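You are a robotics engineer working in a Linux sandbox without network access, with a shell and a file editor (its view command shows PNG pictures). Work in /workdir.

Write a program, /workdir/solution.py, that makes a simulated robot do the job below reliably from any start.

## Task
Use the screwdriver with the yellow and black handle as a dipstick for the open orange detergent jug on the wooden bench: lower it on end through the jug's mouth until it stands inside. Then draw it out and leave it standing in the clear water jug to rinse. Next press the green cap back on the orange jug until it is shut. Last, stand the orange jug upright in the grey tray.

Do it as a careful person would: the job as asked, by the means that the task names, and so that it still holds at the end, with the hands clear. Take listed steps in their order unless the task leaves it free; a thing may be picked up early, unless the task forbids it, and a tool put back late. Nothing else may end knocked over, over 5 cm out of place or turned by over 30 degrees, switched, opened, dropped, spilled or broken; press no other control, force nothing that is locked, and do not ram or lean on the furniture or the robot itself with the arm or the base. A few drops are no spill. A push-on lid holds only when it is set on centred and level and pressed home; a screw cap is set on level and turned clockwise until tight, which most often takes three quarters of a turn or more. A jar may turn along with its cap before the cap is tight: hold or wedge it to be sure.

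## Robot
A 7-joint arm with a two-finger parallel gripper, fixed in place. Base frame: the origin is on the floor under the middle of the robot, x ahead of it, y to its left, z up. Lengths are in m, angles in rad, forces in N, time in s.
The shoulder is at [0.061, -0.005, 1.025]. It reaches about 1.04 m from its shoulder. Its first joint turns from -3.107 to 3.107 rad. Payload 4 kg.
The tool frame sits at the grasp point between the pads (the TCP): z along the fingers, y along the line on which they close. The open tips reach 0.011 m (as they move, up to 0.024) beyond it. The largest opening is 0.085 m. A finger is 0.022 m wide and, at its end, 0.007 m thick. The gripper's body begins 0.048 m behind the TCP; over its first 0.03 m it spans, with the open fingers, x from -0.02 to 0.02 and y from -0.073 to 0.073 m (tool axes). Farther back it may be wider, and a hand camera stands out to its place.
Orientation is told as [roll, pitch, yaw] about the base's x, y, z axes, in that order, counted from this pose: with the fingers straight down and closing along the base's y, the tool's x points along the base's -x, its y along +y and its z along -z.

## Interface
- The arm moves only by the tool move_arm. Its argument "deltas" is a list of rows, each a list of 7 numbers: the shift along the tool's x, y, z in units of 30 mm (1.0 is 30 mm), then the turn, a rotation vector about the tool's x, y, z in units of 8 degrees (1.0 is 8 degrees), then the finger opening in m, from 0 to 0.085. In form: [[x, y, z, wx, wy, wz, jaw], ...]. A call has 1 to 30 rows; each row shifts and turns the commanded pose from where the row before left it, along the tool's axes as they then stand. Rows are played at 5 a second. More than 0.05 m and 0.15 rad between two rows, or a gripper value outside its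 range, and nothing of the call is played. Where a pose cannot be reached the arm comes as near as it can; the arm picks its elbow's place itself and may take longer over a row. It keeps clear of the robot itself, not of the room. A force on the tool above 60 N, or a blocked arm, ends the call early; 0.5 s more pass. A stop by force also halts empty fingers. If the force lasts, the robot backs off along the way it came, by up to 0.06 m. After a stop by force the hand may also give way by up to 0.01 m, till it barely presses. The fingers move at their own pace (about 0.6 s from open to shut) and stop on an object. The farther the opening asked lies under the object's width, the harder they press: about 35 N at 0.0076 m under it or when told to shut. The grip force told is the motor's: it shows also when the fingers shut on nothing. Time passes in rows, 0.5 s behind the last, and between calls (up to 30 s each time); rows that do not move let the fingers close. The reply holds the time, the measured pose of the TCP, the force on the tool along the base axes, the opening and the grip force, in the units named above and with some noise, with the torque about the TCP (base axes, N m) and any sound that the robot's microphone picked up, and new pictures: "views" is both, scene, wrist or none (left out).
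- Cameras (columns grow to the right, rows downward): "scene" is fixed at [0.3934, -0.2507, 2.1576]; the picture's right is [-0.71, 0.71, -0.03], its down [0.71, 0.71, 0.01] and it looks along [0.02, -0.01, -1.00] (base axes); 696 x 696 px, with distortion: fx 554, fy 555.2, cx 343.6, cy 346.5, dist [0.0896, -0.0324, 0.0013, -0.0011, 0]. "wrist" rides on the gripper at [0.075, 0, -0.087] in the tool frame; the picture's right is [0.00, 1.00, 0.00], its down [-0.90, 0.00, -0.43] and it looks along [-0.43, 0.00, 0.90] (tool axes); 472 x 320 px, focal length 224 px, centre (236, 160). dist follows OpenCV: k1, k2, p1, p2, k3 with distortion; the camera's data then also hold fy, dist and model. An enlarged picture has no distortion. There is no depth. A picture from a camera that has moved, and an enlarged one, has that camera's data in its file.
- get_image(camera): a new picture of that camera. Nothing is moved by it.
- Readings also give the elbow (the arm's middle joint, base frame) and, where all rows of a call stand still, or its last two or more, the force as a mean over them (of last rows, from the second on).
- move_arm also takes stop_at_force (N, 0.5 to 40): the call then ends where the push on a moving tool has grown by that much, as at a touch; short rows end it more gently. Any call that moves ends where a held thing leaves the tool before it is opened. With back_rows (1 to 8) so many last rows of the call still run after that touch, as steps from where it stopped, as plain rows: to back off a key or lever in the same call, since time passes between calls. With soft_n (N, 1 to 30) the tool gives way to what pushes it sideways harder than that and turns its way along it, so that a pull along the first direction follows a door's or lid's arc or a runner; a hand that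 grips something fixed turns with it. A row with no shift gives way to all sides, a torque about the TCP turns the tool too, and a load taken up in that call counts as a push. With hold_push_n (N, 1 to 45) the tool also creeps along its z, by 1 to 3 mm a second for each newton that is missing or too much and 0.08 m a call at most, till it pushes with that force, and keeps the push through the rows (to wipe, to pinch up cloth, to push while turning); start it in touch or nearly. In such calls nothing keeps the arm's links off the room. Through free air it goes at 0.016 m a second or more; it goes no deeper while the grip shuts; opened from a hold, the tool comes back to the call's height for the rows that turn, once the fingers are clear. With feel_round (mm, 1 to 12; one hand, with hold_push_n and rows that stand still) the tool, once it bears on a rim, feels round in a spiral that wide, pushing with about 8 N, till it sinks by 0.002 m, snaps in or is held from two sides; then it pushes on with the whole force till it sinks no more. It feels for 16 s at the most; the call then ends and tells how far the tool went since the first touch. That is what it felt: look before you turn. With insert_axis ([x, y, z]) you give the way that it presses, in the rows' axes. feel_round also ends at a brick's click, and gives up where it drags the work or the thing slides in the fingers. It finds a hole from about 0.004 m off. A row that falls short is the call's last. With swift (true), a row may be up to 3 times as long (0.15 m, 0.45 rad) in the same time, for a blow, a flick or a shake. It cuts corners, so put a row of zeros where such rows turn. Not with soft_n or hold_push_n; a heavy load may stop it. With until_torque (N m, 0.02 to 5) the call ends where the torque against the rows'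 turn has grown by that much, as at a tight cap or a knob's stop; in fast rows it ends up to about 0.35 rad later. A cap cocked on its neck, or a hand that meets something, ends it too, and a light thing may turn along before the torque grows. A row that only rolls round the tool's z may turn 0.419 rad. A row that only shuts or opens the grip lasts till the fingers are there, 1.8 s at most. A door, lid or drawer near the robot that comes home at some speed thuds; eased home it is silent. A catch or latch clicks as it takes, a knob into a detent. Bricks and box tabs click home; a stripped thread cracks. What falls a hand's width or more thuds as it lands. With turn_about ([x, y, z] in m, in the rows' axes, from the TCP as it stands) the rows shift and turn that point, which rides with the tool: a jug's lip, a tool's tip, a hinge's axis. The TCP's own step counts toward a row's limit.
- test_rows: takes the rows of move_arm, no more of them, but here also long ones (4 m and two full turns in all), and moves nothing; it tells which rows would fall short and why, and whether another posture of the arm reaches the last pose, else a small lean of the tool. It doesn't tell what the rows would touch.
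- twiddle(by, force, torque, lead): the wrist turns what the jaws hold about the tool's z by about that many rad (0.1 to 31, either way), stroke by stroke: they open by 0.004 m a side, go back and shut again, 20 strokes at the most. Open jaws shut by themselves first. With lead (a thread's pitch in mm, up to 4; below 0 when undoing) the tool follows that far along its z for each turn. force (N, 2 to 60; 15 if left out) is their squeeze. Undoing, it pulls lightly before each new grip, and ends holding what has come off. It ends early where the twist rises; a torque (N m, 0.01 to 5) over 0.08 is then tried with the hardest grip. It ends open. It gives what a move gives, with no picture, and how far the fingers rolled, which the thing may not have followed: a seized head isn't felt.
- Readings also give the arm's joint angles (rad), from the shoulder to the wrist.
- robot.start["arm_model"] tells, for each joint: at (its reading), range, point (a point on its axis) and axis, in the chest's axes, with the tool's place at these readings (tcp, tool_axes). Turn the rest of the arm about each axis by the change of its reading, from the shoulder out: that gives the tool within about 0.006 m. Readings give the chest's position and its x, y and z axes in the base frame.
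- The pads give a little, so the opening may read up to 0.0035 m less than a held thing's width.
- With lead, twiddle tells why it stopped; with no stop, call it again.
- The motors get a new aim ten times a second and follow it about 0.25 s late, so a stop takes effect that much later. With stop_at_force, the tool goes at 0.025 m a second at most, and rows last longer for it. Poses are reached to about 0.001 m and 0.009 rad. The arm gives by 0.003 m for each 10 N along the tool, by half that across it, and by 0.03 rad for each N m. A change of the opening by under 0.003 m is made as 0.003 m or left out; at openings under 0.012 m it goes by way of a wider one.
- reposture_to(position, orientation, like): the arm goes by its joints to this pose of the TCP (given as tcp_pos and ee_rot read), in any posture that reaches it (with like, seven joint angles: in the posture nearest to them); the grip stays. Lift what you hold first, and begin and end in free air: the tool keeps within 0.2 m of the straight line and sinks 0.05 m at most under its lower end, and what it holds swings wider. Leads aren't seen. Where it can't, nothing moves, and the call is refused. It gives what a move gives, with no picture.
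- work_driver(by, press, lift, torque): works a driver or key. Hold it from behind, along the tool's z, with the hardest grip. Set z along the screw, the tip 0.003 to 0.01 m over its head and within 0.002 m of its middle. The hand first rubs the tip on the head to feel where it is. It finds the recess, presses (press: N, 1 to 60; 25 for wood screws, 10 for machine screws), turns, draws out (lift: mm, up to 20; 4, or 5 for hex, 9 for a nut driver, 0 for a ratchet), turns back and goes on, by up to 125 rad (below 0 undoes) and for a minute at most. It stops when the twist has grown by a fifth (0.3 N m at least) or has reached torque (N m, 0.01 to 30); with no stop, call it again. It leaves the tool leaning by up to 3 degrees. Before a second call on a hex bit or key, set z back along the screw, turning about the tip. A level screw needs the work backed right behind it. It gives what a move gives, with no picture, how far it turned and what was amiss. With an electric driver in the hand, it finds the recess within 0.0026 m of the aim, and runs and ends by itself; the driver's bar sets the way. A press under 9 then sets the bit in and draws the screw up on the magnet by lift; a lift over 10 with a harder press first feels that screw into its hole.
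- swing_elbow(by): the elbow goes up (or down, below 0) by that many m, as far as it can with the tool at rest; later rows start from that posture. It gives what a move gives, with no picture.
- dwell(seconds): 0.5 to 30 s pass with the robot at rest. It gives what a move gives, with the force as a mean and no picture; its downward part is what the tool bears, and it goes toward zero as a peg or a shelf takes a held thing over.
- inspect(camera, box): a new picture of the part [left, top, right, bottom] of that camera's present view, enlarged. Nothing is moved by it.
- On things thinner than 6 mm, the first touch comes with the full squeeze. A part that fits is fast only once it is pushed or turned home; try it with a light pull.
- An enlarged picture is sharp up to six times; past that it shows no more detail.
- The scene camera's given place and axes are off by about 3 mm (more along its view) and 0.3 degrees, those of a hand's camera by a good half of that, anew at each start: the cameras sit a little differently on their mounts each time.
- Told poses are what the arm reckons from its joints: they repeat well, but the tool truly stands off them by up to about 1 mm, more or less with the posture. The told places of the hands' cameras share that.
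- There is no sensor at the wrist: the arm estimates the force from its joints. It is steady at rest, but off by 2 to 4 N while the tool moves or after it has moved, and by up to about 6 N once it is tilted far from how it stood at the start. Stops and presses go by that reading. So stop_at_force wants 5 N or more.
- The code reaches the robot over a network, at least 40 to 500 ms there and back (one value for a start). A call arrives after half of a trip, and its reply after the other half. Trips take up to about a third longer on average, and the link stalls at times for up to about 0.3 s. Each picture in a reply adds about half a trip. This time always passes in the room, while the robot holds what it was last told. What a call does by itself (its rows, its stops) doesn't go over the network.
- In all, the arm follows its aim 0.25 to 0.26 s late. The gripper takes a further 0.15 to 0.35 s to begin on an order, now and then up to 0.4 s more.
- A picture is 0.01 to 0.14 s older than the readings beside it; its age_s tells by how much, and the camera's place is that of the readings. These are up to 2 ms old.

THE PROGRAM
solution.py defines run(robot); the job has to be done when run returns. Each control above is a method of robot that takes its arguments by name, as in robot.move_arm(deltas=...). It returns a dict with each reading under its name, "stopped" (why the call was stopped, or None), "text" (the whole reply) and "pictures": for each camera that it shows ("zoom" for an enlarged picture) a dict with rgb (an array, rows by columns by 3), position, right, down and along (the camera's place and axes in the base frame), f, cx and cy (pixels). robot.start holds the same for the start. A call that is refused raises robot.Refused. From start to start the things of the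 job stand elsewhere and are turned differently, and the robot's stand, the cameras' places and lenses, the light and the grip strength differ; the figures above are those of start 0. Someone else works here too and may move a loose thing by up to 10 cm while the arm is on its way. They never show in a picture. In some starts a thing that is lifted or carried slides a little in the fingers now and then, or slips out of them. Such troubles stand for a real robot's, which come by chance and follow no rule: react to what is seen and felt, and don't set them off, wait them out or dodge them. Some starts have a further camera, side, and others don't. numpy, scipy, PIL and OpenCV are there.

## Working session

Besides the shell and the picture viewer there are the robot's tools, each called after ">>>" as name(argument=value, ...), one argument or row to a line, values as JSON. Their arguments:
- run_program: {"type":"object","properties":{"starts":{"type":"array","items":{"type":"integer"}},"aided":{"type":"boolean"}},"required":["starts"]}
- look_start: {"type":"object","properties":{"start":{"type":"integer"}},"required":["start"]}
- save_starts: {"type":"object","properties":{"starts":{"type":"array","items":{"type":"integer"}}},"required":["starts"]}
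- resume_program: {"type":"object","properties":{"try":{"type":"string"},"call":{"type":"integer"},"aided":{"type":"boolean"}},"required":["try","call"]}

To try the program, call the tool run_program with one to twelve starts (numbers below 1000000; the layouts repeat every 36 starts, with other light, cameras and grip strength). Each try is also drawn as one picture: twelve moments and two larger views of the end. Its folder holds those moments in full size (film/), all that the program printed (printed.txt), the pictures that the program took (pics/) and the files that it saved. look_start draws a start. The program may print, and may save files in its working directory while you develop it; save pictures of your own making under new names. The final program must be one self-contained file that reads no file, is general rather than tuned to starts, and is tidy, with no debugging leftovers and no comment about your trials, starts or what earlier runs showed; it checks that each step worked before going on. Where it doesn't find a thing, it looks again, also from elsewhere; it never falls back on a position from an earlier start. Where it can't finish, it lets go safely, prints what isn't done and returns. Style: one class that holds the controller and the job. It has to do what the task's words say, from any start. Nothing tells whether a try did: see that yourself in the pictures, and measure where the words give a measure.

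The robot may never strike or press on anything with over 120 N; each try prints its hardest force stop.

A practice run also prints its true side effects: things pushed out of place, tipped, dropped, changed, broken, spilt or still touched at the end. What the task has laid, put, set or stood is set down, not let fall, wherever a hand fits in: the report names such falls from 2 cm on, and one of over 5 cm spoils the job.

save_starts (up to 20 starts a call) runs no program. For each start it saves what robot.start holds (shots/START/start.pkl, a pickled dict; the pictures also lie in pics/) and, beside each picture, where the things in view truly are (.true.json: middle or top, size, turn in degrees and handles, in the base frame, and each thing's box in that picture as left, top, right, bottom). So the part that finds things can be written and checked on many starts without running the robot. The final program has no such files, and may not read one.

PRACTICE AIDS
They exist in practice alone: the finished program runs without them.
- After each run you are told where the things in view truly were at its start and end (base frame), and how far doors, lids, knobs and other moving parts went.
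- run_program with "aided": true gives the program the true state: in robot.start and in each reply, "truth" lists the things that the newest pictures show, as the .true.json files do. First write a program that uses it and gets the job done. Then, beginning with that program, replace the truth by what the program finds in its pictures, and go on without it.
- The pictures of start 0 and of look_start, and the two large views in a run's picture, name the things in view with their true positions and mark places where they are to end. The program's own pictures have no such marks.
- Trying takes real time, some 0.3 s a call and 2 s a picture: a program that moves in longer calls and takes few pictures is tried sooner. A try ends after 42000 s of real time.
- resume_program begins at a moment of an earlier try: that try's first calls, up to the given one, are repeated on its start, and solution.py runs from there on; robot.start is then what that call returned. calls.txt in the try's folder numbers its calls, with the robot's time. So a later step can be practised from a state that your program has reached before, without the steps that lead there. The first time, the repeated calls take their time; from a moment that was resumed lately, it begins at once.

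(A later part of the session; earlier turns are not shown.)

View /workdir/viz/r.jpg

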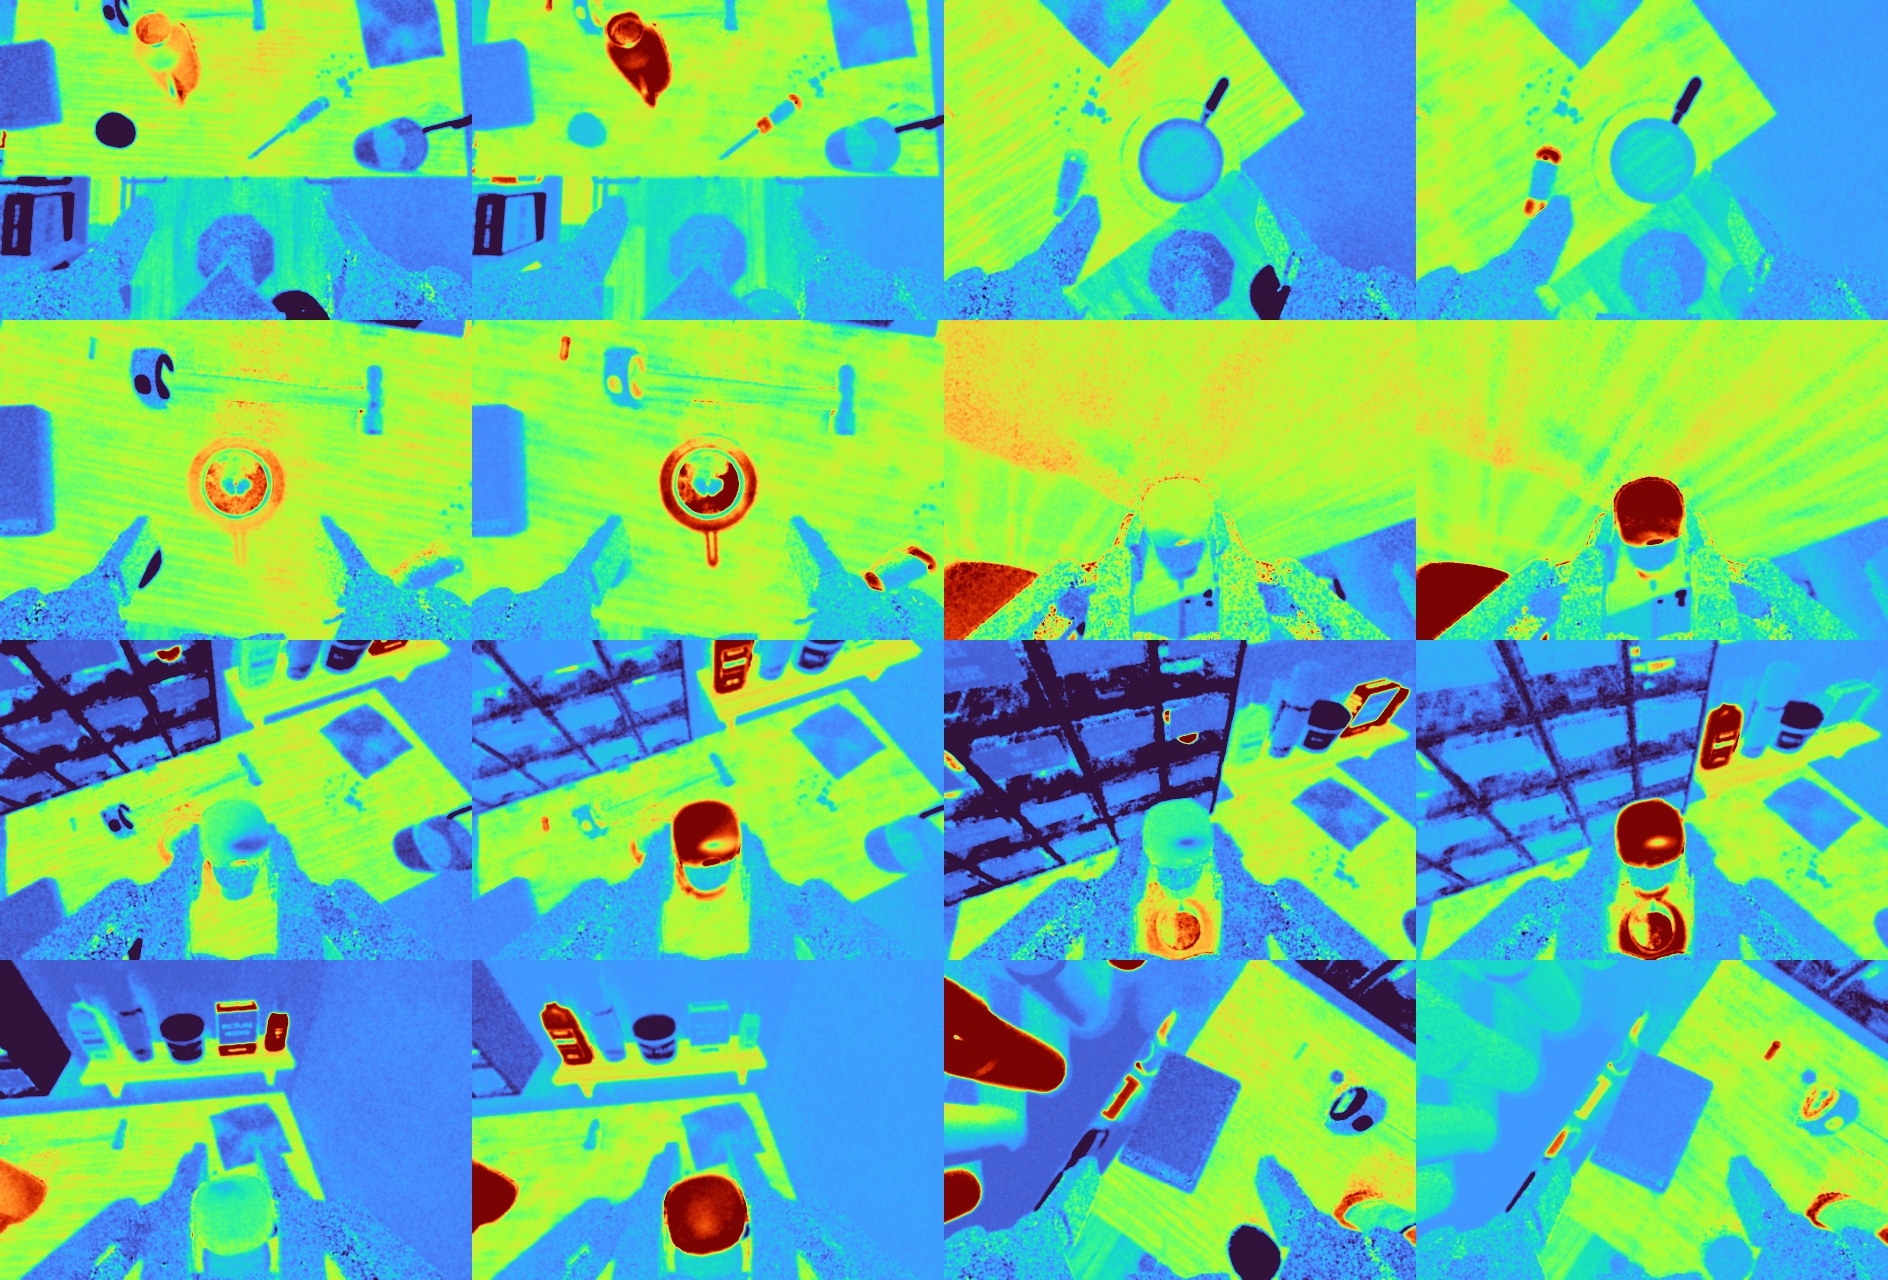

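```bash
cd /workdir; ls; ls dev runs; cat dev/core.py
```

```text
dev
pics
runs
shots
solution.py
start0
viz
dev:
__pycache__
aid.py
c1.py
cam.py
core.py
e1.py
lib.py
ls.py
mont.py
off.json
r1.py
r2.py
r3.py
r4.py
r5.py
sheet.py
tab.py

runs:
003_start0
004_start0
005_start0
006_start0
007_start0
import numpy as np, cv2, pickle, json
from scipy.spatial.transform import Rotation
TOP=0.88; UP=np.array([0,0,1.]); S=np.sqrt(.5)
BENCH_AXES=np.array([[S,S,0],[S,-S,0],[0,0,1]]); FACING=-np.pi/4
SHOULDER=np.array([.06,0,1.025]); UPPER_ARM,FOREARM,HAND=.421,.314,.3095
OPEN=.085
FURNITURE=np.array([
 (-.52,.52,.457,.96,0,TOP),(.01,.51,.82,.96,1.045,1.34),(-.52,-.01,.85,.96,1.0,1.27),(-.6,.6,.69,.96,1.58,2.2),
 (-2,2,.955,2,0,3),(-2,-.57,-2,2,0,3),(.575,2,-2,2,0,3),(-.3,.35,.75,.96,TOP,TOP+.035),(.05,.4,.73,.96,TOP,TOP+.07)])
BODY=np.array([(0,0,-.075,.03),(0,0,-.10,.04),(0,0,-.14,.042),(0,0,-.18,.042),(0,0,-.22,.042),(0,0,-.26,.048),(0,0,-.31,.065),
 (-.035,0,-.105,.03),(.083,0,-.1,.025),(.055,0,-.115,.015),(.062,.025,-.15,.028),(.062,-.025,-.15,.028)])
class GiveUp(Exception): pass
def heading(a): return np.array([np.cos(a),np.sin(a),0.])
def wrap(a): return (a+np.pi)%(2*np.pi)-np.pi
def bearing(p): return np.arctan2(p[...,1]-SHOULDER[1],p[...,0]-SHOULDER[0])
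def frame(pose):
    az,tilt=pose[...,3],pose[...,4]
    ca,sa,ct,st=np.cos(az),np.sin(az),np.cos(tilt),np.sin(tilt)
    return np.stack([np.stack([ca*ct,sa*ct,st],-1),np.stack([sa,-ca,0*sa],-1),np.stack([ca*st,sa*st,-ct],-1)],-1)
def pose_at(point,az,tilt,grip=(0,0,0)):
    b=bearing(np.asarray(point)); pose=np.array([0,0,0,b+wrap(az-b),tilt]); pose[:3]=point-frame(pose)@grip; return pose
def raised(pose,dz): return pose+[0,0,dz,0,0]
class Core:
    def __init__(self,robot):
        self.robot=robot; self.reading=robot.start; self.jaw=OPEN; self.shift=np.zeros(3); self.things={}; self.load=np.zeros((0,4)); self.held=None
        self.pose=np.array([0,0,0,bearing(np.array(robot.start['tcp_pos']))+robot.start['joint angles'][6],0]); self.rebase()
        self.rng=np.random.default_rng(1); self.heard=''
    def measured(self):
        r=self.reading
        return np.array(r['tcp_pos']),Rotation.from_euler('xyz',r['ee_rot']).as_matrix()@np.diag([-1.,1,-1])
    def rebase(self):
        p,R=self.aim=self.measured()
        az=np.arctan2(R[0,1],-R[1,1])
        self.pose=np.array([*p,self.pose[3]+wrap(az-self.pose[3]),np.arctan2(R[2,0],-R[2,2])])
    def take(self,reply):
        if 'tcp_pos' in reply: self.reading=reply
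        self.heard+=' '.join(l for l in reply['text'].splitlines() if l.startswith('heard'))
        return reply
    def move(self,*goals,step=.03,turn=.11,**options):
        path,last=[],self.pose
        for goal in goals:
            d=goal-last
            n=max(1,int(np.ceil(max(np.linalg.norm(d[:3])/step,np.hypot(*d[3:])/turn))))
            path+=[last+d*(i+1)/n for i in range(n)]; last=goal
        for first in range(0,len(path),30):
            rows=[]; p,R=self.aim
            for pose in path[first:first+30]:
                Q=frame(pose)
                rows.append([*(R.T@(pose[:3]-p)/.03),*(Rotation.from_matrix(R.T@Q).as_rotvec()/np.radians(8)),self.jaw]); p,R=pose[:3],Q
            reply=self.take(self.robot.move_arm(deltas=np.array(rows).tolist(),views='none',**options))
            self.pose,self.aim=pose,(p,R)
            if reply['stopped']:
                self.rebase(); return False
        return True
    def grip(self,jaw):
        self.jaw=jaw; self.take(self.robot.move_arm(deltas=[[0]*6+[jaw]],views='none')); return self.reading['grip_width']
    def lift_force(self,t=.5): return self.take(self.robot.dwell(seconds=t))['mean force'][2]
    def look(self,tag=''): return self.take(self.robot.get_image(camera='wrist'))['pictures']['wrist']
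    # planning
    def posts(self,skip=()):
        out=[]
        for n,t in self.things.items():
            if n in skip or n==self.held: continue
            c,d=t[:2],heading(t[2])[:2]
            if n=='jug': out+=[(*c,.048,.135),(*c,.037,.19 if self.capped else .165),(*(c+.075*d),.022,.118)]
            if n=='water': out+=[(*c,.057,.15),(*(c+.082*d),.022,.15)]+([(*c,.08,.22)] if self.rinsing else [])
            if n=='cap': out+=[(*c,.036,.038)]
            if n=='driver': out+=[(*(c+s*d),.02 if s<0 else .012,.031) for s in np.arange(-.09,.11,.027)]
            if n=='tray': out+=[(*(c+a*d+b*np.array([-d[1],d[0]])),.036,.03) for a in(-.06,-.02,.02,.06) for b in(-.03,.03)]
        return np.array(out).reshape(-1,4)
    capped=False; rinsing=False
    def clearance(self,poses,skip=(),load=None,jaw=None):
        poses=np.atleast_2d(poses); R=frame(poses); load=self.load if load is None else load
        half=(self.reading['grip_width'] if jaw is None else jaw)/2
        fingers=[(0,s*y,z,r) for s in(-1,1) for y,z,r in((half+.002,.008,.011),(half+.004,-.012,.012),(.028+.6*half,-.035,.02),(.04+.3*half,-.065,.02))]
        balls=np.vstack([fingers,load,BODY])
        P=poses[:,None,:3]+np.einsum('nij,kj->nki',R,balls[:,:3])
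        wrist=poses[:,:3]-HAND*R[:,:,2]; arm=wrist-SHOULDER; d=np.linalg.norm(arm,axis=1); arm=arm/d[:,None]
        across=UP-arm*arm[:,2:]; across/=np.linalg.norm(across,axis=1)[:,None]
        a=np.clip((UPPER_ARM**2-FOREARM**2+d*d)/(2*d),-UPPER_ARM,UPPER_ARM)
        elbow=SHOULDER+a[:,None]*arm+np.sqrt(UPPER_ARM**2-a*a)[:,None]*across
        bend=np.arccos(np.clip(((wrist-elbow)*R[:,:,2]).sum(1)/FOREARM,-1,1))
        twist=np.abs(poses[:,3]-bearing(wrist))
        reach=np.min([.725-d,d-.26,(1.98-bend)*.2,(2.8-twist)*.2,np.hypot(*(wrist-SHOULDER)[:,:2].T)-.12],0)
        P=np.concatenate([P]+[(wrist+(elbow-wrist)*k)[:,None] for k in(.25,.5,.75,1)],1); radius=np.r_[balls[:,3],[.06]*4]
        B=(P@BENCH_AXES.T-self.shift)[:,:,None]
        out=np.maximum(FURNITURE[:,0::2]-B,B-FURNITURE[:,1::2])
        gap=np.linalg.norm(np.maximum(out,0),axis=-1)+np.minimum(out.max(-1),0)
        gap[:,:len(fingers)+len(load),0]+=.045; gap[:,:len(fingers),-2:]+=.04
        gap=gap.min(-1)
        posts=self.posts(skip)
        if len(posts):
            side=np.linalg.norm(P[:,:,None,:2]-posts[:,:2],axis=-1)-posts[:,2]; over=P[:,:,None,2]-TOP-posts[:,3]
            gap=np.minimum(gap,(np.hypot(np.maximum(side,0),np.maximum(over,0))+np.minimum(np.maximum(side,over),0)).min(-1))
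        gap=(gap-radius).min(1)
        return np.where(reach<0,np.minimum(gap,reach-.05),np.minimum(gap,.03+reach))
    @staticmethod
    def span(a,b):
        d=b-a; return np.linalg.norm(d[...,:3],axis=-1)+.2*np.linalg.norm(d[...,3:],axis=-1)
    def sweep(self,*poses,**k):
        pts=[np.linspace(a,b,int(self.span(a,b)/.012)+2) for a,b in zip(poses,poses[1:])]
        return self.clearance(np.vstack(pts),**k).min()
    def route(self,goal,margin=.025):
        start=self.pose
        need=min(margin,self.clearance([start,goal]).min()-.002)
        if self.sweep(start,goal)>=need: return [goal]
        t=self.rng.uniform(0,1,(1500,1)).round(1); noise=self.rng.normal(size=(1500,5))*[.08,.08,.12,.3,.3]*self.rng.uniform(.1,1.5,(1500,1)); noise[:,2]=np.abs(noise[:,2])
        vias=start+(goal-start)*t+noise
        vias=vias[self.clearance(vias)>=margin]
        vias=vias[np.argsort(self.span(start,vias)+self.span(vias,goal))][:400]
        leaving,arriving=[],[]
        for v in vias:
            a,b=self.sweep(start,v)>=need,self.sweep(v,goal)>=need
            if a and b: return [v,goal]
            if a: leaving.append(v)
            if b: arriving.append(v)
        pairs=sorted(((a,b) for a in leaving[:30] for b in arriving[:30]),key=lambda p:self.span(start,p[0])+self.span(*p)+self.span(p[1],goal))
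        for a,b in pairs:
            if self.sweep(a,b)>=need: return [a,b,goal]
        raise GiveUp('no clear way for the arm')
    def raise_elbow(self):
        arm=self.pose[:3]-HAND*frame(self.pose)[:,2]-SHOULDER; d=np.linalg.norm(arm); a=(UPPER_ARM**2-FOREARM**2+d*d)/(2*d)
        top=SHOULDER[2]+a*arm[2]/d+np.sqrt(max(UPPER_ARM**2-a*a,0))*np.hypot(*arm[:2])/d
        sag=top-self.reading['elbow'][2]
        if sag>.008:
            r=self.take(self.robot.swing_elbow(by=float(sag+.01))); print('  elbow %.3f'%sag,'%.3f'%(top-r['elbow'][2]),r['time_s'],((r['tcp_pos']-self.pose[:3])*1000).round(1),np.round(r['joint angles'],2),r['text'].splitlines()[-1])
    def travel(self,goal,**k):
        ok=self.move(*self.route(goal),**k)
        self.raise_elbow()
        p,R=self.measured()
        if np.linalg.norm(p-goal[:3])>.0015 or Rotation.from_matrix(R.T@frame(goal)).magnitude()>.012:
            self.rebase(); ok=self.move(goal) and ok
        return ok
    def best(self,options,cost,margin=.012,**k):
        """options: lists of poses that are passed in turn"""
        found=[]
        for o,c in sorted(zip(options,cost),key=lambda x:x[1]):
            if self.clearance(np.array(o),**k).min()<margin: continue
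            g=self.sweep(*o,**k) if len(o)>1 else self.clearance(o[0],**k)[0]
            if g>=margin: found.append((c+30*max(0,.04-g),o))
            if len(found)>=25: break
        return min(found,key=lambda f:f[0])[1] if found else None
```

```bash
cd /workdir; cat dev/aid.py; cat dev/cam.py; cat dev/ls.py; cat dev/sheet.py; cat dev/e1.py
```

```text
from core import *
LEAN=np.radians(25); GRIP=np.array([0,0,.013]); CAM=np.array([.075,0,-.087])
class Aid(Core):
    def __init__(s,robot):
        s.T={}; s.log=[]; s.n=0; super().__init__(robot); s.take(robot.start); s.heard=''
    def take(s,r):
        for o in r.get('truth') or []: s.T[o['name']]=dict(o,t=s.reading['time_s'])
        return super().take(r)
    def look(s,tag=''):
        r=s.take(s.robot.get_image(camera='wrist')); p=r['pictures']['wrist']
        s.log.append(dict(tag=tag,pic=p,truth=r.get('truth'),T=dict(s.T),reading={k:v for k,v in s.reading.items() if k not in('pictures','truth')}))
        return p
    def move(s,*g,**k):
        ok=super().move(*g,**k); r=s.reading; p,R=s.measured()
        print('mv %.0f'%r['time_s'],np.round(g[-1],3),len(g),'err',((p-g[-1][:3])*1000).round(1),'%.1f'%np.degrees(Rotation.from_matrix(R.T@frame(g[-1])).magnitude()),r['ft_force'],r['grip_width'],np.round(r['joint angles'],2),r['stopped'] or '',s.heard); s.heard=''
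        return ok
    def see(s):
        for n,k,o in(('jug','detergent jug',.024),('water','water jug',.023),('cap','detergent jug cap',0),('tray','odds and ends tray',0),('driver','flat screwdriver',0)):
            if k in s.T and not (n=='driver' and s.rinsing):
                t=s.T[k]; a=np.radians(t['yaw']); s.things[n]=np.r_[t['centre'][:2]-o*heading(a)[:2],a]
    def tr(s,n):
        s.take(s.robot.get_image(camera='wrist')); o=s.T[n]; print('   T',n,o['centre'],o['yaw'],o['tilt'],o['foot_top_z'],o.get('handles',''))
    def at(s,n,h=0): return np.r_[s.things[n][:2],TOP+h]
    def over(s,point,height,tag,tilts=(.45,.6,.3,.8)):
        opts,cost=[],[]
        for tilt in tilts:
            for da in np.radians([0,-20,20,-40,40,-60,60]):
                for back in(0,.04,.08,.14):
                    az=bearing(point)+da
                    opts.append([pose_at(point+UP*height-back*heading(az),az,tilt,CAM)]); cost.append(abs(tilt-.45)+.3*abs(da)+5*back)
        o=s.best(opts,cost,.02); s.travel(o[0]); return s.look(tag)
    def main_grasp(s,d):
        p=pose_at(np.r_[d[:2],TOP+.0155]-.079*heading(d[2]),d[2]+np.pi,-LEAN,GRIP)
        return p,s.sweep(p,raised(p,.07),skip=('driver',),jaw=.065)
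    def driver_load(s,axis,grip,butt):
        return np.array([(*(grip+axis*(k-butt)),.018 if k<.11 else .008) for k in np.linspace(.015,.21,9)])
    def job(s):
        for u in(.27,0,-.27):
            s.travel(pose_at(BENCH_AXES.T@[u,.45,1.38],FACING,.52,CAM)); s.look('survey')
        s.see(); print(s.things)
        s.over(s.at('water'),.36,'water'); s.over(s.at('jug'),.34,'jug'); s.over(s.at('driver'),.28,'driver'); s.see()
        s.grip(.065)
        d=s.things['driver']; p,g=s.main_grasp(d); print('direct',g)
        if g<.015:
            opts,cost=[],[]; c=np.r_[d[:2],TOP+.0155]-.06*heading(d[2])
            spots=[]
            for u in np.arange(-.35,.3,.04):
                for v in(.52,.55,.58,.62,.66):
                    for yaw in np.radians(np.arange(0,360,15)):
                        m=BENCH_AXES.T@(np.array([u,v,0])+s.shift); e=np.r_[m[:2],yaw]
                        if v-.107*abs(np.cos(yaw-FACING))<.49 or v+.107*abs(np.cos(yaw-FACING))>.73: continue
                        spots.append(e)
            spots=np.array(spots); gp=np.array([pose_at(np.r_[e[:2],TOP+.0155]-.079*heading(e[2]),e[2]+np.pi,-LEAN,GRIP) for e in spots])
            ld=s.driver_load(np.array([-np.cos(LEAN),0,np.sin(LEAN)]),GRIP,.028)
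            ok=np.minimum(s.clearance(gp,('driver',),ld),s.clearance(raised(gp,.07),('driver',),ld))>.028; spots=spots[ok]; print('spots',len(spots))
            best=None
            for flip in(0,1):
                for tilt in(0,.2,-.2,.4):
                    az=d[2]+np.pi*flip; a=pose_at(c,az,tilt,[0,0,.011]); ld=s.driver_load(frame(a).T@heading(d[2]),np.array([0,0,.011]),.047)
                    if s.sweep(a,raised(a,.06),skip=('driver',),jaw=.065)<.01: continue
                    B=np.array([pose_at(np.r_[e[:2],TOP+.0155]-.06*heading(e[2]),e[2]+np.pi*flip,tilt,[0,0,.011]) for e in spots])
                    ok=np.minimum(s.clearance(B,('driver',),ld),s.clearance(raised(B,.06),('driver',),ld))>.02
                    for b in sorted(B[ok],key=lambda b:s.span(a,b))[:40]:
                        k=s.span(a,b)+.3*abs(tilt)+(0 if s.sweep(raised(a,.03),raised(b,.03),skip=('driver',),load=ld)>.015 else .3)
                        if best is None or k<best[0]: best=(k,a,b,ld)
            k,a,b,ld=best
            s.travel(raised(a,.06)); s.look('reloc_pre'); s.move(a,step=.015); s.look('reloc_at'); s.grip(0); s.held='driver'; s.load=ld
            s.move(raised(a,.03),step=.01); s.travel(raised(b,.03),step=.02,turn=.08); s.look('reloc_held'); s.move(raised(b,.001),step=.008); s.grip(.065); s.held=None; s.load=ld[:0]
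            s.move(raised(b,.08)); s.look('reloc_done'); s.see(); s.tr('flat screwdriver')
            d=s.things['driver']; p,g=s.main_grasp(d); print('direct',g)
        s.travel(raised(p,.07)); s.look('pre'); s.move(p,step=.015); s.look('at'); s.grip(0); s.look('gripped')
        axis=np.array([-np.cos(LEAN),0,np.sin(LEAN)]); s.held='driver'; s.load=s.driver_load(axis,GRIP,.028); tip=GRIP+axis*.186
        s.move(raised(p,.07),step=.01); s.look('lifted'); s.tr('flat screwdriver')
        for name in('jug','water'):
            s.see(); c=s.at(name); opts,cost=[],[]
            for da in np.radians(np.arange(-90,91,10)):
                low=pose_at(c+UP*.004,bearing(c)+da,np.pi/2-LEAN,tip); opts.append([raised(low,.185),low]); cost.append(.5*abs(abs(da)-.5)+.05*abs(low[3]-s.pose[3]))
            high,low=s.best(opts,cost,skip=(name,))
            side=high.copy(); side[:3]+=frame(high)[:,1]*.08*np.sign(wrap(high[3]-bearing(c)))*-1-heading(high[3])*.05; side[4]-=.3
            s.travel(side,step=.02,turn=.08); s.look(name+'_side'); s.see(); c2=s.at(name); print('moved',c2-c); high[:3]+=c2-c; low[:3]+=c2-c; c=c2
            s.travel(high,step=.02,turn=.08); s.look(name+'_high'); s.tr('flat screwdriver')
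            s.move(raised(low,.09),step=.005,stop_at_force=6); s.look(name+'_mid')
            s.move(raised(low,.012),step=.005,stop_at_force=6); s.move(raised(low,-.008),step=.0015,stop_at_force=6); print(s.reading['text'][-330:]); s.tr('flat screwdriver')
            print(s.lift_force()); s.move(raised(s.pose,.001)); print(s.lift_force())
            p,R=s.measured(); foot=p+R@tip; print('foot',foot)
            lean=pose_at(foot,low[3],low[4]-np.radians(3 if name=='jug' else 14.5),tip)
            s.move(lean,turn=.025); s.look(name+'_lean'); s.tr('flat screwdriver')
            s.grip(.065); s.lift_force(1.5); s.look(name+'_free'); s.tr('flat screwdriver')
            if name=='jug':
                s.grip(0); s.look('regrip'); s.move(pose_at(foot+UP*.005,low[3],low[4],tip),turn=.025); s.move(high,step=.015); s.look('out'); s.tr('flat screwdriver')
        back=s.pose.copy(); back[:3]-=frame(back)[:,2]*.1; s.move(back,step=.015); s.held=None; s.load=s.load[:0]; s.rinsing=True; del s.things['driver']; s.look('left'); s.tr('flat screwdriver')
        s.grip(OPEN); s.over(s.at('water'),.4,'rinsing')
        s.over(s.at('tray'),.36,'tray'); s.see()
        if 'cap' in s.things: s.over(s.at('cap'),.25,'cap')
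def run(robot):
    a=Aid(robot); t=np.array(robot.start['pictures']['scene']['position'])
    off=json.load(open('/workdir/dev/off.json')); j=np.array(a.T['detergent jug']['centre'])
    import cam
    i=min(range(36),key=lambda i:np.linalg.norm(cam.truth(i)['detergent jug']['centre']-j)); a.shift=np.r_[off[str(i)],0]
    import sys; so=sys.stdout; sys.stdout=open('log.txt','w')
    try: a.job()
    except Exception:
        import traceback; traceback.print_exc(file=sys.stdout); print('FAILED',file=so)
    finally:
        sys.stdout.close(); sys.stdout=so; pickle.dump(a.log,open('log.pkl','wb'))
import numpy as np, cv2, pickle, json, glob
S=np.sqrt(.5)
def uv2xy(u,v): return S*(u+v), S*(u-v)
def xy2uv(x,y): return S*(x+y), S*(x-y)
def proj(p,P):
    P=np.asarray(P,float); d=P-np.asarray(p['position'])
    z=d@np.asarray(p['along']); x=d@np.asarray(p['right'])/z; y=d@np.asarray(p['down'])/z
    if p.get('dist') is not None:
        k1,k2,p1,p2,k3=p['dist']; r2=x*x+y*y; f=1+k1*r2+k2*r2**2+k3*r2**3
        x,y=x*f+2*p1*x*y+p2*(r2+2*x*x), y*f+p1*(r2+2*y*y)+2*p2*x*y
    return np.stack([p['f']*x+p['cx'],p.get('fy',p['f'])*y+p['cy']],-1)
def ray(p,px):
    px=np.asarray(px,float); x=(px[...,0]-p['cx'])/p['f']; y=(px[...,1]-p['cy'])/p.get('fy',p['f'])
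    if p.get('dist') is not None:
        k1,k2,p1,p2,k3=p['dist']; x0,y0=x,y
        for _ in range(8):
            r2=x*x+y*y; f=1+k1*r2+k2*r2**2+k3*r2**3
            x,y=(x0-2*p1*x*y-p2*(r2+2*x*x))/f,(y0-p1*(r2+2*y*y)-2*p2*x*y)/f
    return x[...,None]*np.asarray(p['right'])+y[...,None]*np.asarray(p['down'])+np.asarray(p['along'])
def onz(p,px,z):
    r=ray(p,px); o=np.asarray(p['position']); return o+r*((z-o[2])/r[...,2])[...,None]
def rect(p,z=.88,res=.002,U=(-.7,.7),V=(.35,1.0)):
    u,v=np.meshgrid(np.arange(U[1],U[0],-res),np.arange(V[1],V[0],-res))
    x,y=uv2xy(u,v); q=proj(p,np.stack([x,y,0*x+z],-1)).astype(np.float32)
    return cv2.remap(p['rgb'],q[...,0],q[...,1],cv2.INTER_LINEAR)
def start(i): return pickle.load(open(f'/workdir/shots/{i}/start.pkl','rb'))
def truth(i):
    T={}
    for f in sorted(glob.glob(f'/workdir/shots/{i}/pics/*.true.json')):
        for o in json.load(open(f))['things']: T.setdefault(o['name'],o)
    return T
def load(png):
    p=json.load(open(png[:-4]+'.json')); p['rgb']=cv2.imread(png)[...,::-1].copy()
    for k in ('position','right','down','along'): p[k]=np.array(p[k])
    return p
import pickle,sys,cv2,numpy as np
# ls.py cols width run[:tag,tag] ...
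cols=int(sys.argv[1]); W=int(sys.argv[2]); ims=[]
import glob
for a in sys.argv[3:]:
    run,_,tags=a.partition(':')
    for f in sorted(glob.glob(f'/workdir/runs/{run}*/log.pkl')):
      for k,e in enumerate(pickle.load(open(f,'rb'))):
        if tags and e['tag'] not in tags.split(',') and str(k) not in tags.split(','): continue
        im=e['pic']['rgb'][...,::-1]; im=cv2.resize(im,(W,int(W*320/472)),interpolation=cv2.INTER_AREA if W<472 else cv2.INTER_CUBIC)
        cv2.putText(im,f"{f.split('/')[-2][:3]} {k} {e['tag']}",(4,14),0,.45,(0,255,255),1); ims.append(im)
while len(ims)%cols: ims.append(0*ims[0])
cv2.imwrite('/workdir/viz/s.jpg',np.vstack([np.hstack(ims[r:r+cols]) for r in range(0,len(ims),cols)]),[1,88])
import cv2,sys,glob,numpy as np,os
# usage: sheet.py cols width files...
cols=int(sys.argv[1]); W=int(sys.argv[2]); fs=sys.argv[3:]
ims=[]
for f in fs:
    im=cv2.imread(f); s=W/im.shape[1]; im=cv2.resize(im,None,fx=s,fy=s,interpolation=cv2.INTER_AREA if s<1 else cv2.INTER_CUBIC)
    cv2.putText(im,f.split('/')[-3][:12]+' '+os.path.basename(f)[:-4] if f.count('/')>=2 else f,(4,14),0,.45,(0,255,255),1); ims.append(im[:,:W])
rows=[]
for r in range(0,len(ims),cols):
    g=ims[r:r+cols]; H=max(i.shape[0] for i in g); row=np.zeros((H,W*cols,3),np.uint8)
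    for k,i in enumerate(g): row[:i.shape[0],k*W:k*W+i.shape[1]]=i
    rows.append(row)
cv2.imwrite('/workdir/viz/s.jpg',np.vstack(rows),[1,88])
import pickle,cv2,numpy as np
L=pickle.load(open('../runs/007_start0/log.pkl','rb'))
def chroma(p):
    l=np.log(cv2.GaussianBlur(p['rgb'].astype(np.float32),(0,0),.7)+4); return np.dstack([l[...,0]-l[...,1],l[...,1]-l[...,2]])
w=np.median(chroma(L[1]['pic'])[60:170,100:380].reshape(-1,2),0); print(w)
ims=[]
for k in [1,3,4,12,14,15,22,28]:
    c=chroma(L[k]['pic'])-w
    f=lambda x,s:cv2.applyColorMap(np.clip(128+x*127/s,0,255).astype(np.uint8),cv2.COLORMAP_TURBO)
    ims.append(np.hstack([f(c[...,0],.3),f(c[...,1],.5)]))
cv2.imwrite('../viz/r.jpg',np.vstack([np.hstack(ims[r:r+2]) for r in range(0,8,2)]))
```

```bash
cd /workdir; python dev/ls.py 5 380 007; cat runs/007_start0/log.txt | cut -c1-200 | head -70
```

```text
mv 5 [ 0.494 -0.112  1.267 -0.785  0.52 ] 1 err [0.2 0.3 1.1] 0.2 [0.2, -1.2, 1.0] 0.0852 [ 0.18  0.05  0.21  1.22  0.34  1.48 -0.72]  
mv 9 [ 0.303 -0.303  1.267 -0.785  0.52 ] 1 err [-0.1 -0.2  0.1] 0.1 [0.0, 1.3, 1.5] 0.0852 [-0.04 -0.23  0.65  1.43  0.18  1.38 -0.06]  
mv 12 [ 0.112 -0.494  1.267 -0.785  0.52 ] 1 err [ 0.9 -0.8 -0.8] 0.3 [0.1, 0.5, 0.7] 0.0852 [ 0.62 -0.43  1.74  1.05  0.2   1.52  0.5 ]  
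  elbow 0.026 0.004 14.2 [ 0.8 -0.3 -0.6] [ 0.82 -0.26  2.31  1.05 -0.15  1.52  0.74] chest axes: [[1.0, 0.0, 0.0], [0.0, 1.0, 0.0], [0.0, 0.0, 1.0]]
{'jug': array([ 0.5748969 , -0.39142063,  2.54818071]), 'water': array([ 0.14086646, -0.58038707, -1.91986218]), 'cap': array([ 0.573     , -0.205     ,  2.35619449]), 'tray': array([ 0.788     , -0.1
mv 17 [ 0.137 -0.551  1.129 -1.432  0.45 ] 1 err [ 0.6  0.2 -0.8] 0.3 [0.0, -0.1, 1.9] 0.0852 [ 1.21 -0.29  2.53  1.41  0.22  1.04 -0.12]  
mv 22 [ 0.551 -0.373  1.109 -0.65   0.45 ] 1 err [0.9 0.6 0.1] 0.2 [-1.0, 0.7, 0.4] 0.0852 [ 1.98 -0.5   2.32  1.24  0.48  1.11 -0.28]  
  elbow 0.014 0.004 23.2 [0.6 0.5 0.6] [ 2.14 -0.44  2.63  1.24  0.27  1.06 -0.14] chest axes: [[1.0, 0.0, 0.0], [0.0, 1.0, 0.0], [0.0, 0.0, 1.0]]
mv 26 [ 0.299 -0.445  1.049 -1.078  0.45 ] 1 err [0.4 0.3 0.1] 0.6 [1.6, 0.7, -0.3] 0.0852 [ 1.53 -0.2   2.58  1.77  0.13  0.76 -0.07]  
direct -0.11872378708575111
spots 81
mv 32 [ 0.305 -0.53   0.966 -1.71   0.   ] 1 err [2.3 0.6 0. ] 0.3 [0.6, 2.4, 0.7] 0.0653 [ 1.73 -0.76  2.64  1.07  0.34  1.39 -0.75]  
  elbow 0.010 0.006 33.0 [ 1.3  0.3 -0.6] [ 1.77 -0.74  2.73  1.08  0.28  1.37 -0.71] chest axes: [[1.0, 0.0, 0.0], [0.0, 1.0, 0.0], [0.0, 0.0, 1.0]]
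mv 35 [ 0.305 -0.53   0.906 -1.71   0.   ] 1 err [ 1.1  0.8 -0.8] 0.3 [0.6, 0.6, 0.3] 0.0653 [ 1.71 -0.82  2.61  1.19  0.4   1.24 -0.79]  
mv 39 [ 0.305 -0.53   0.936 -1.71   0.   ] 1 err [1.5 0.7 0.1] 0.2 [0.3, 0.2, -1.6] 0.0336 [ 1.7  -0.79  2.59  1.14  0.39  1.31 -0.78]  
mv 40 [ 0.352 -0.468  0.936 -1.833  0.   ] 1 err [1.  0.2 0.2] 0.4 [0.7, -0.4, 0.8] 0.0336 [ 1.8  -0.71  2.62  1.29  0.35  1.23 -1.03]  
  elbow 0.011 0.003 41.8 [ 0.9  0.7 -0.3] [ 1.91 -0.68  2.82  1.28  0.21  1.21 -0.92] chest axes: [[1.0, 0.0, 0.0], [0.0, 1.0, 0.0], [0.0, 0.0, 1.0]]
mv 44 [ 0.352 -0.468  0.908 -1.833  0.   ] 1 err [ 1.5  0.7 -0.7] 0.4 [-0.2, -0.2, 2.1] 0.0336 [ 1.84 -0.73  2.69  1.33  0.32  1.15 -1.01]  
mv 47 [ 0.352 -0.468  0.986 -1.833  0.   ] 1 err [1.  0.7 0. ] 0.3 [0.7, 0.9, 0.0] 0.0653 [ 1.8  -0.67  2.57  1.19  0.34  1.37 -1.02]  
   T flat screwdriver [0.368, -0.41, 0.895] 76.0 0 [0.88, 0.911] [[0.353, -0.469, 0.895]]
direct 0.0377184739010546
mv 50 [ 0.348 -0.492  0.977 -1.815 -0.436] 1 err [ 1.2  0.5 -0.1] 0.5 [-0.8, 0.7, 0.4] 0.0653 [ 1.78 -1.05  2.49  0.56  0.22  1.93 -0.84]  
  elbow 0.013 0.003 51.1 [ 1.3  0.5 -0.3] [ 1.84 -1.02  2.8   0.55 -0.01  1.93 -0.75] chest axes: [[1.0, 0.0, 0.0], [0.0, 1.0, 0.0], [0.0, 0.0, 1.0]]
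mv 54 [ 0.348 -0.492  0.907 -1.815 -0.436] 1 err [ 1.2  0.9 -0.5] 0.4 [-1.5, 1.8, 1.1] 0.0653 [ 1.76 -1.07  2.58  0.73  0.17  1.74 -0.8 ]  
mv 59 [ 0.348 -0.492  0.977 -1.815 -0.436] 1 err [ 1.8  0.8 -0.5] 0.3 [0.8, 1.2, 0.3] 0.0336 [ 1.79 -1.04  2.55  0.56  0.18  1.92 -0.83]  
   T flat screwdriver [0.368, -0.41, 0.964] 77.0 1 [0.948, 0.98] [[0.355, -0.469, 0.964]]
mv 64 [ 0.477 -0.365  1.26  -1.174  0.834] 1 err [ 0.4 -0.1  0.6] 0.2 [-1.7, -0.8, 1.2] 0.0336 [ 2.09 -0.13  2.48  1.38  0.7   1.08 -0.9 ]  
moved [0. 0. 0.]
mv 67 [ 0.57  -0.381  1.26  -1.174  1.134] 1 err [ 1.2 -0.4 -0.1] 0.3 [-0.3, -1.6, 2.4] 0.0336 [ 2.37 -0.29  2.56  1.44  1.28  0.99 -1.41]  
   T flat screwdriver [0.575, -0.392, 1.177] -165.0 90 [1.07, 1.284] [[0.576, -0.392, 1.237]]
mv 72 [ 0.57  -0.381  1.165 -1.174  1.134] 1 err [0.9 0.6 0.5] 0.1 [0.0, -2.1, 2.3] 0.0336 [ 2.38 -0.36  2.57  1.68  1.52  0.93 -1.78]  
mv 77 [ 0.57  -0.381  1.087 -1.174  1.134] 1 err [ 1.2 -0.4  0.9] 0.2 [-2.3, -1.9, 4.3] 0.0336 [ 2.36 -0.47  2.54  1.82  1.75  0.99 -2.06]  
mv 81 [ 0.57  -0.381  1.067 -1.174  1.134] 1 err [1.1 0.4 6.9] 0.4 [-2.0, -1.2, 2.5] 0.0336 [ 2.38 -0.5   2.55  1.84  1.79  1.   -2.11] stopped in row 14: the force on the tool changed by as much as w
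, -0.124, 1.3959]
joints allow a turn about the tool's z of: [0.873, -5.061]
chest position: [-0.0, -0.0001, 1.0249]
chest axes: [[1.0, 0.0, 0.0], [0.0, 1.0, 0.0], [0.0, 0.0, 1.0]]
stopped in row 14: the force on the tool changed by as much as was asked; the commanded pose now lies on the row's line, as far along as the tool got
   T flat screwdriver [0.575, -0.392, 0.991] -121.0 91 [0.884, 1.098] [[0.576, -0.391, 1.051]]
2.0
mv 84 [ 0.571 -0.38   1.075 -1.175  1.142] 1 err [ 0.7 -0.8 -0.5] 0.5 [-1.4, 0.1, 1.0] 0.0336 [ 2.38 -0.5   2.55  1.83  1.78  0.99 -2.09]  
0.95
foot [ 0.57642786 -0.39159953  0.88398909]
mv 87 [ 0.576 -0.39   1.076 -1.174  1.082] 1 err [ 1.  -0.4  0.1] 0.7 [0.2, -0.5, 2.0] 0.0336 [ 2.33 -0.5   2.52  1.77  1.68  0.94 -1.96]  
   T flat screwdriver [0.578, -0.397, 0.991] 128.0 87 [0.883, 1.099] [[0.58, -0.4, 1.052]]
   T flat screwdriver [0.57, -0.384, 0.99] -64.0 95 [0.882, 1.098] [[0.568, -0.38, 1.05]]
mv 96 [ 0.572 -0.381  1.08  -1.174  1.134] 1 err [ 0.2 -1.   0.1] 0.6 [-0.3, -2.4, 1.3] 0.0336 [ 2.36 -0.49  2.53  1.82  1.75  0.99 -2.06]  
mv 100 [ 0.57  -0.381  1.26  -1.174  1.134] 1 err [ 0.8 -2.   0.1] 0.7 [-0.4, -0.5, 0.6] 0.0336 [ 2.27 -0.31  2.42  1.44  1.31  1.03 -1.42]  
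   T flat screwdriver [0.567, -0.38, 1.174] -82.0 98 [1.065, 1.283] [[0.566, -0.373, 1.234]]
mv 106 [ 0.166 -0.482  1.26  -0.909  0.834] 1 err [ 0.7 -3.1 -0.5] 0.5 [-0.2, -0.1, 0.9] 0.0331 [ 0.97  0.03  2.74  1.52 -0.68  1.14  0.99]  
mv 107 [ 0.166 -0.482  1.26  -0.909  0.834] 1 err [-0.4  0.3  0.2] 0.4 [0.7, -0.9, 0.6] 0.0331 [ 0.96  0.04  2.75  1.53 -0.69  1.14  1.  ]  
moved [0. 0. 0.]
mv 109 [ 0.134 -0.571  1.26  -0.909  1.134] 1 err [ 0.5 -0.   0.2] 0.1 [-1.0, 0.4, 0.3] 0.0331 [ 0.76 -0.13  2.6   1.62 -1.08  0.92  1.44]  
   T flat screwdriver [0.131, -0.571, 1.175] -64.0 98 [1.066, 1.284] [[0.127, -0.563, 1.235]]
mv 115 [ 0.134 -0.571  1.165 -0.909  1.134] 1 err [0.1 0.1 0.8] 0.1 [-1.8, -0.8, 1.5] 0.0331 [ 0.76 -0.22  2.57  1.86 -1.28  0.76  1.8 ]  
mv 119 [ 0.134 -0.571  1.087 -0.909  1.134] 1 err [ 0.4 -0.4  0.6] 0.1 [-2.3, -1.7, 2.2] 0.0331 [ 0.76 -0.35  2.54  2.   -1.51  0.66  2.17]  
mv 123 [ 0.134 -0.571  1.067 -0.909  1.134] 1 err [ 0.8 -0.1  6.9] 0.1 [-1.6, -2.0, 3.5] 0.0331 [ 0.76 -0.38  2.53  2.03 -1.56  0.64  2.25] stopped in row 14: the force on the tool changed by as much 
 -0.1178, 1.4169]
joints allow a turn about the tool's z of: [5.236, -0.698]
chest position: [-0.0, -0.0001, 1.0249]
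chest axes: [[1.0, 0.0, 0.0], [0.0, 1.0, 0.0], [0.0, 0.0, 1.0]]
stopped in row 14: the force on the tool changed by as much as was asked; the commanded pose now lies on the row's line, as far along as the tool got
   T flat screwdriver [0.131, -0.571, 0.989] -64.0 98 [0.88, 1.097] [[0.128, -0.563, 1.048]]
3.36
mv 126 [ 0.134 -0.571  1.075 -0.91   1.136] 1 err [-0.1  0.1 -0.4] 0.1 [-1.4, -1.2, 2.7] 0.0331 [ 0.76 -0.38  2.53  2.02 -1.56  0.64  2.25]  
2.74
foot [ 0.1418412  -0.58053359  0.88362436]
mv 130 [ 0.164 -0.609  1.072 -0.909  0.881] 1 err [-0.9  0.4  1.9] 0.4 [-0.8, 0.7, 6.3] 0.0331 [ 1.05 -0.38  2.64  1.72 -0.81  0.55  1.36]  
   T flat screwdriver [0.147, -0.592, 0.991] 144.0 84 [0.883, 1.1] [[0.153, -0.596, 1.051]]
   T flat screwdriver [0.157, -0.604, 0.99] 137.0 76 [0.882, 1.098] [[0.169, -0.615, 1.048]]
```

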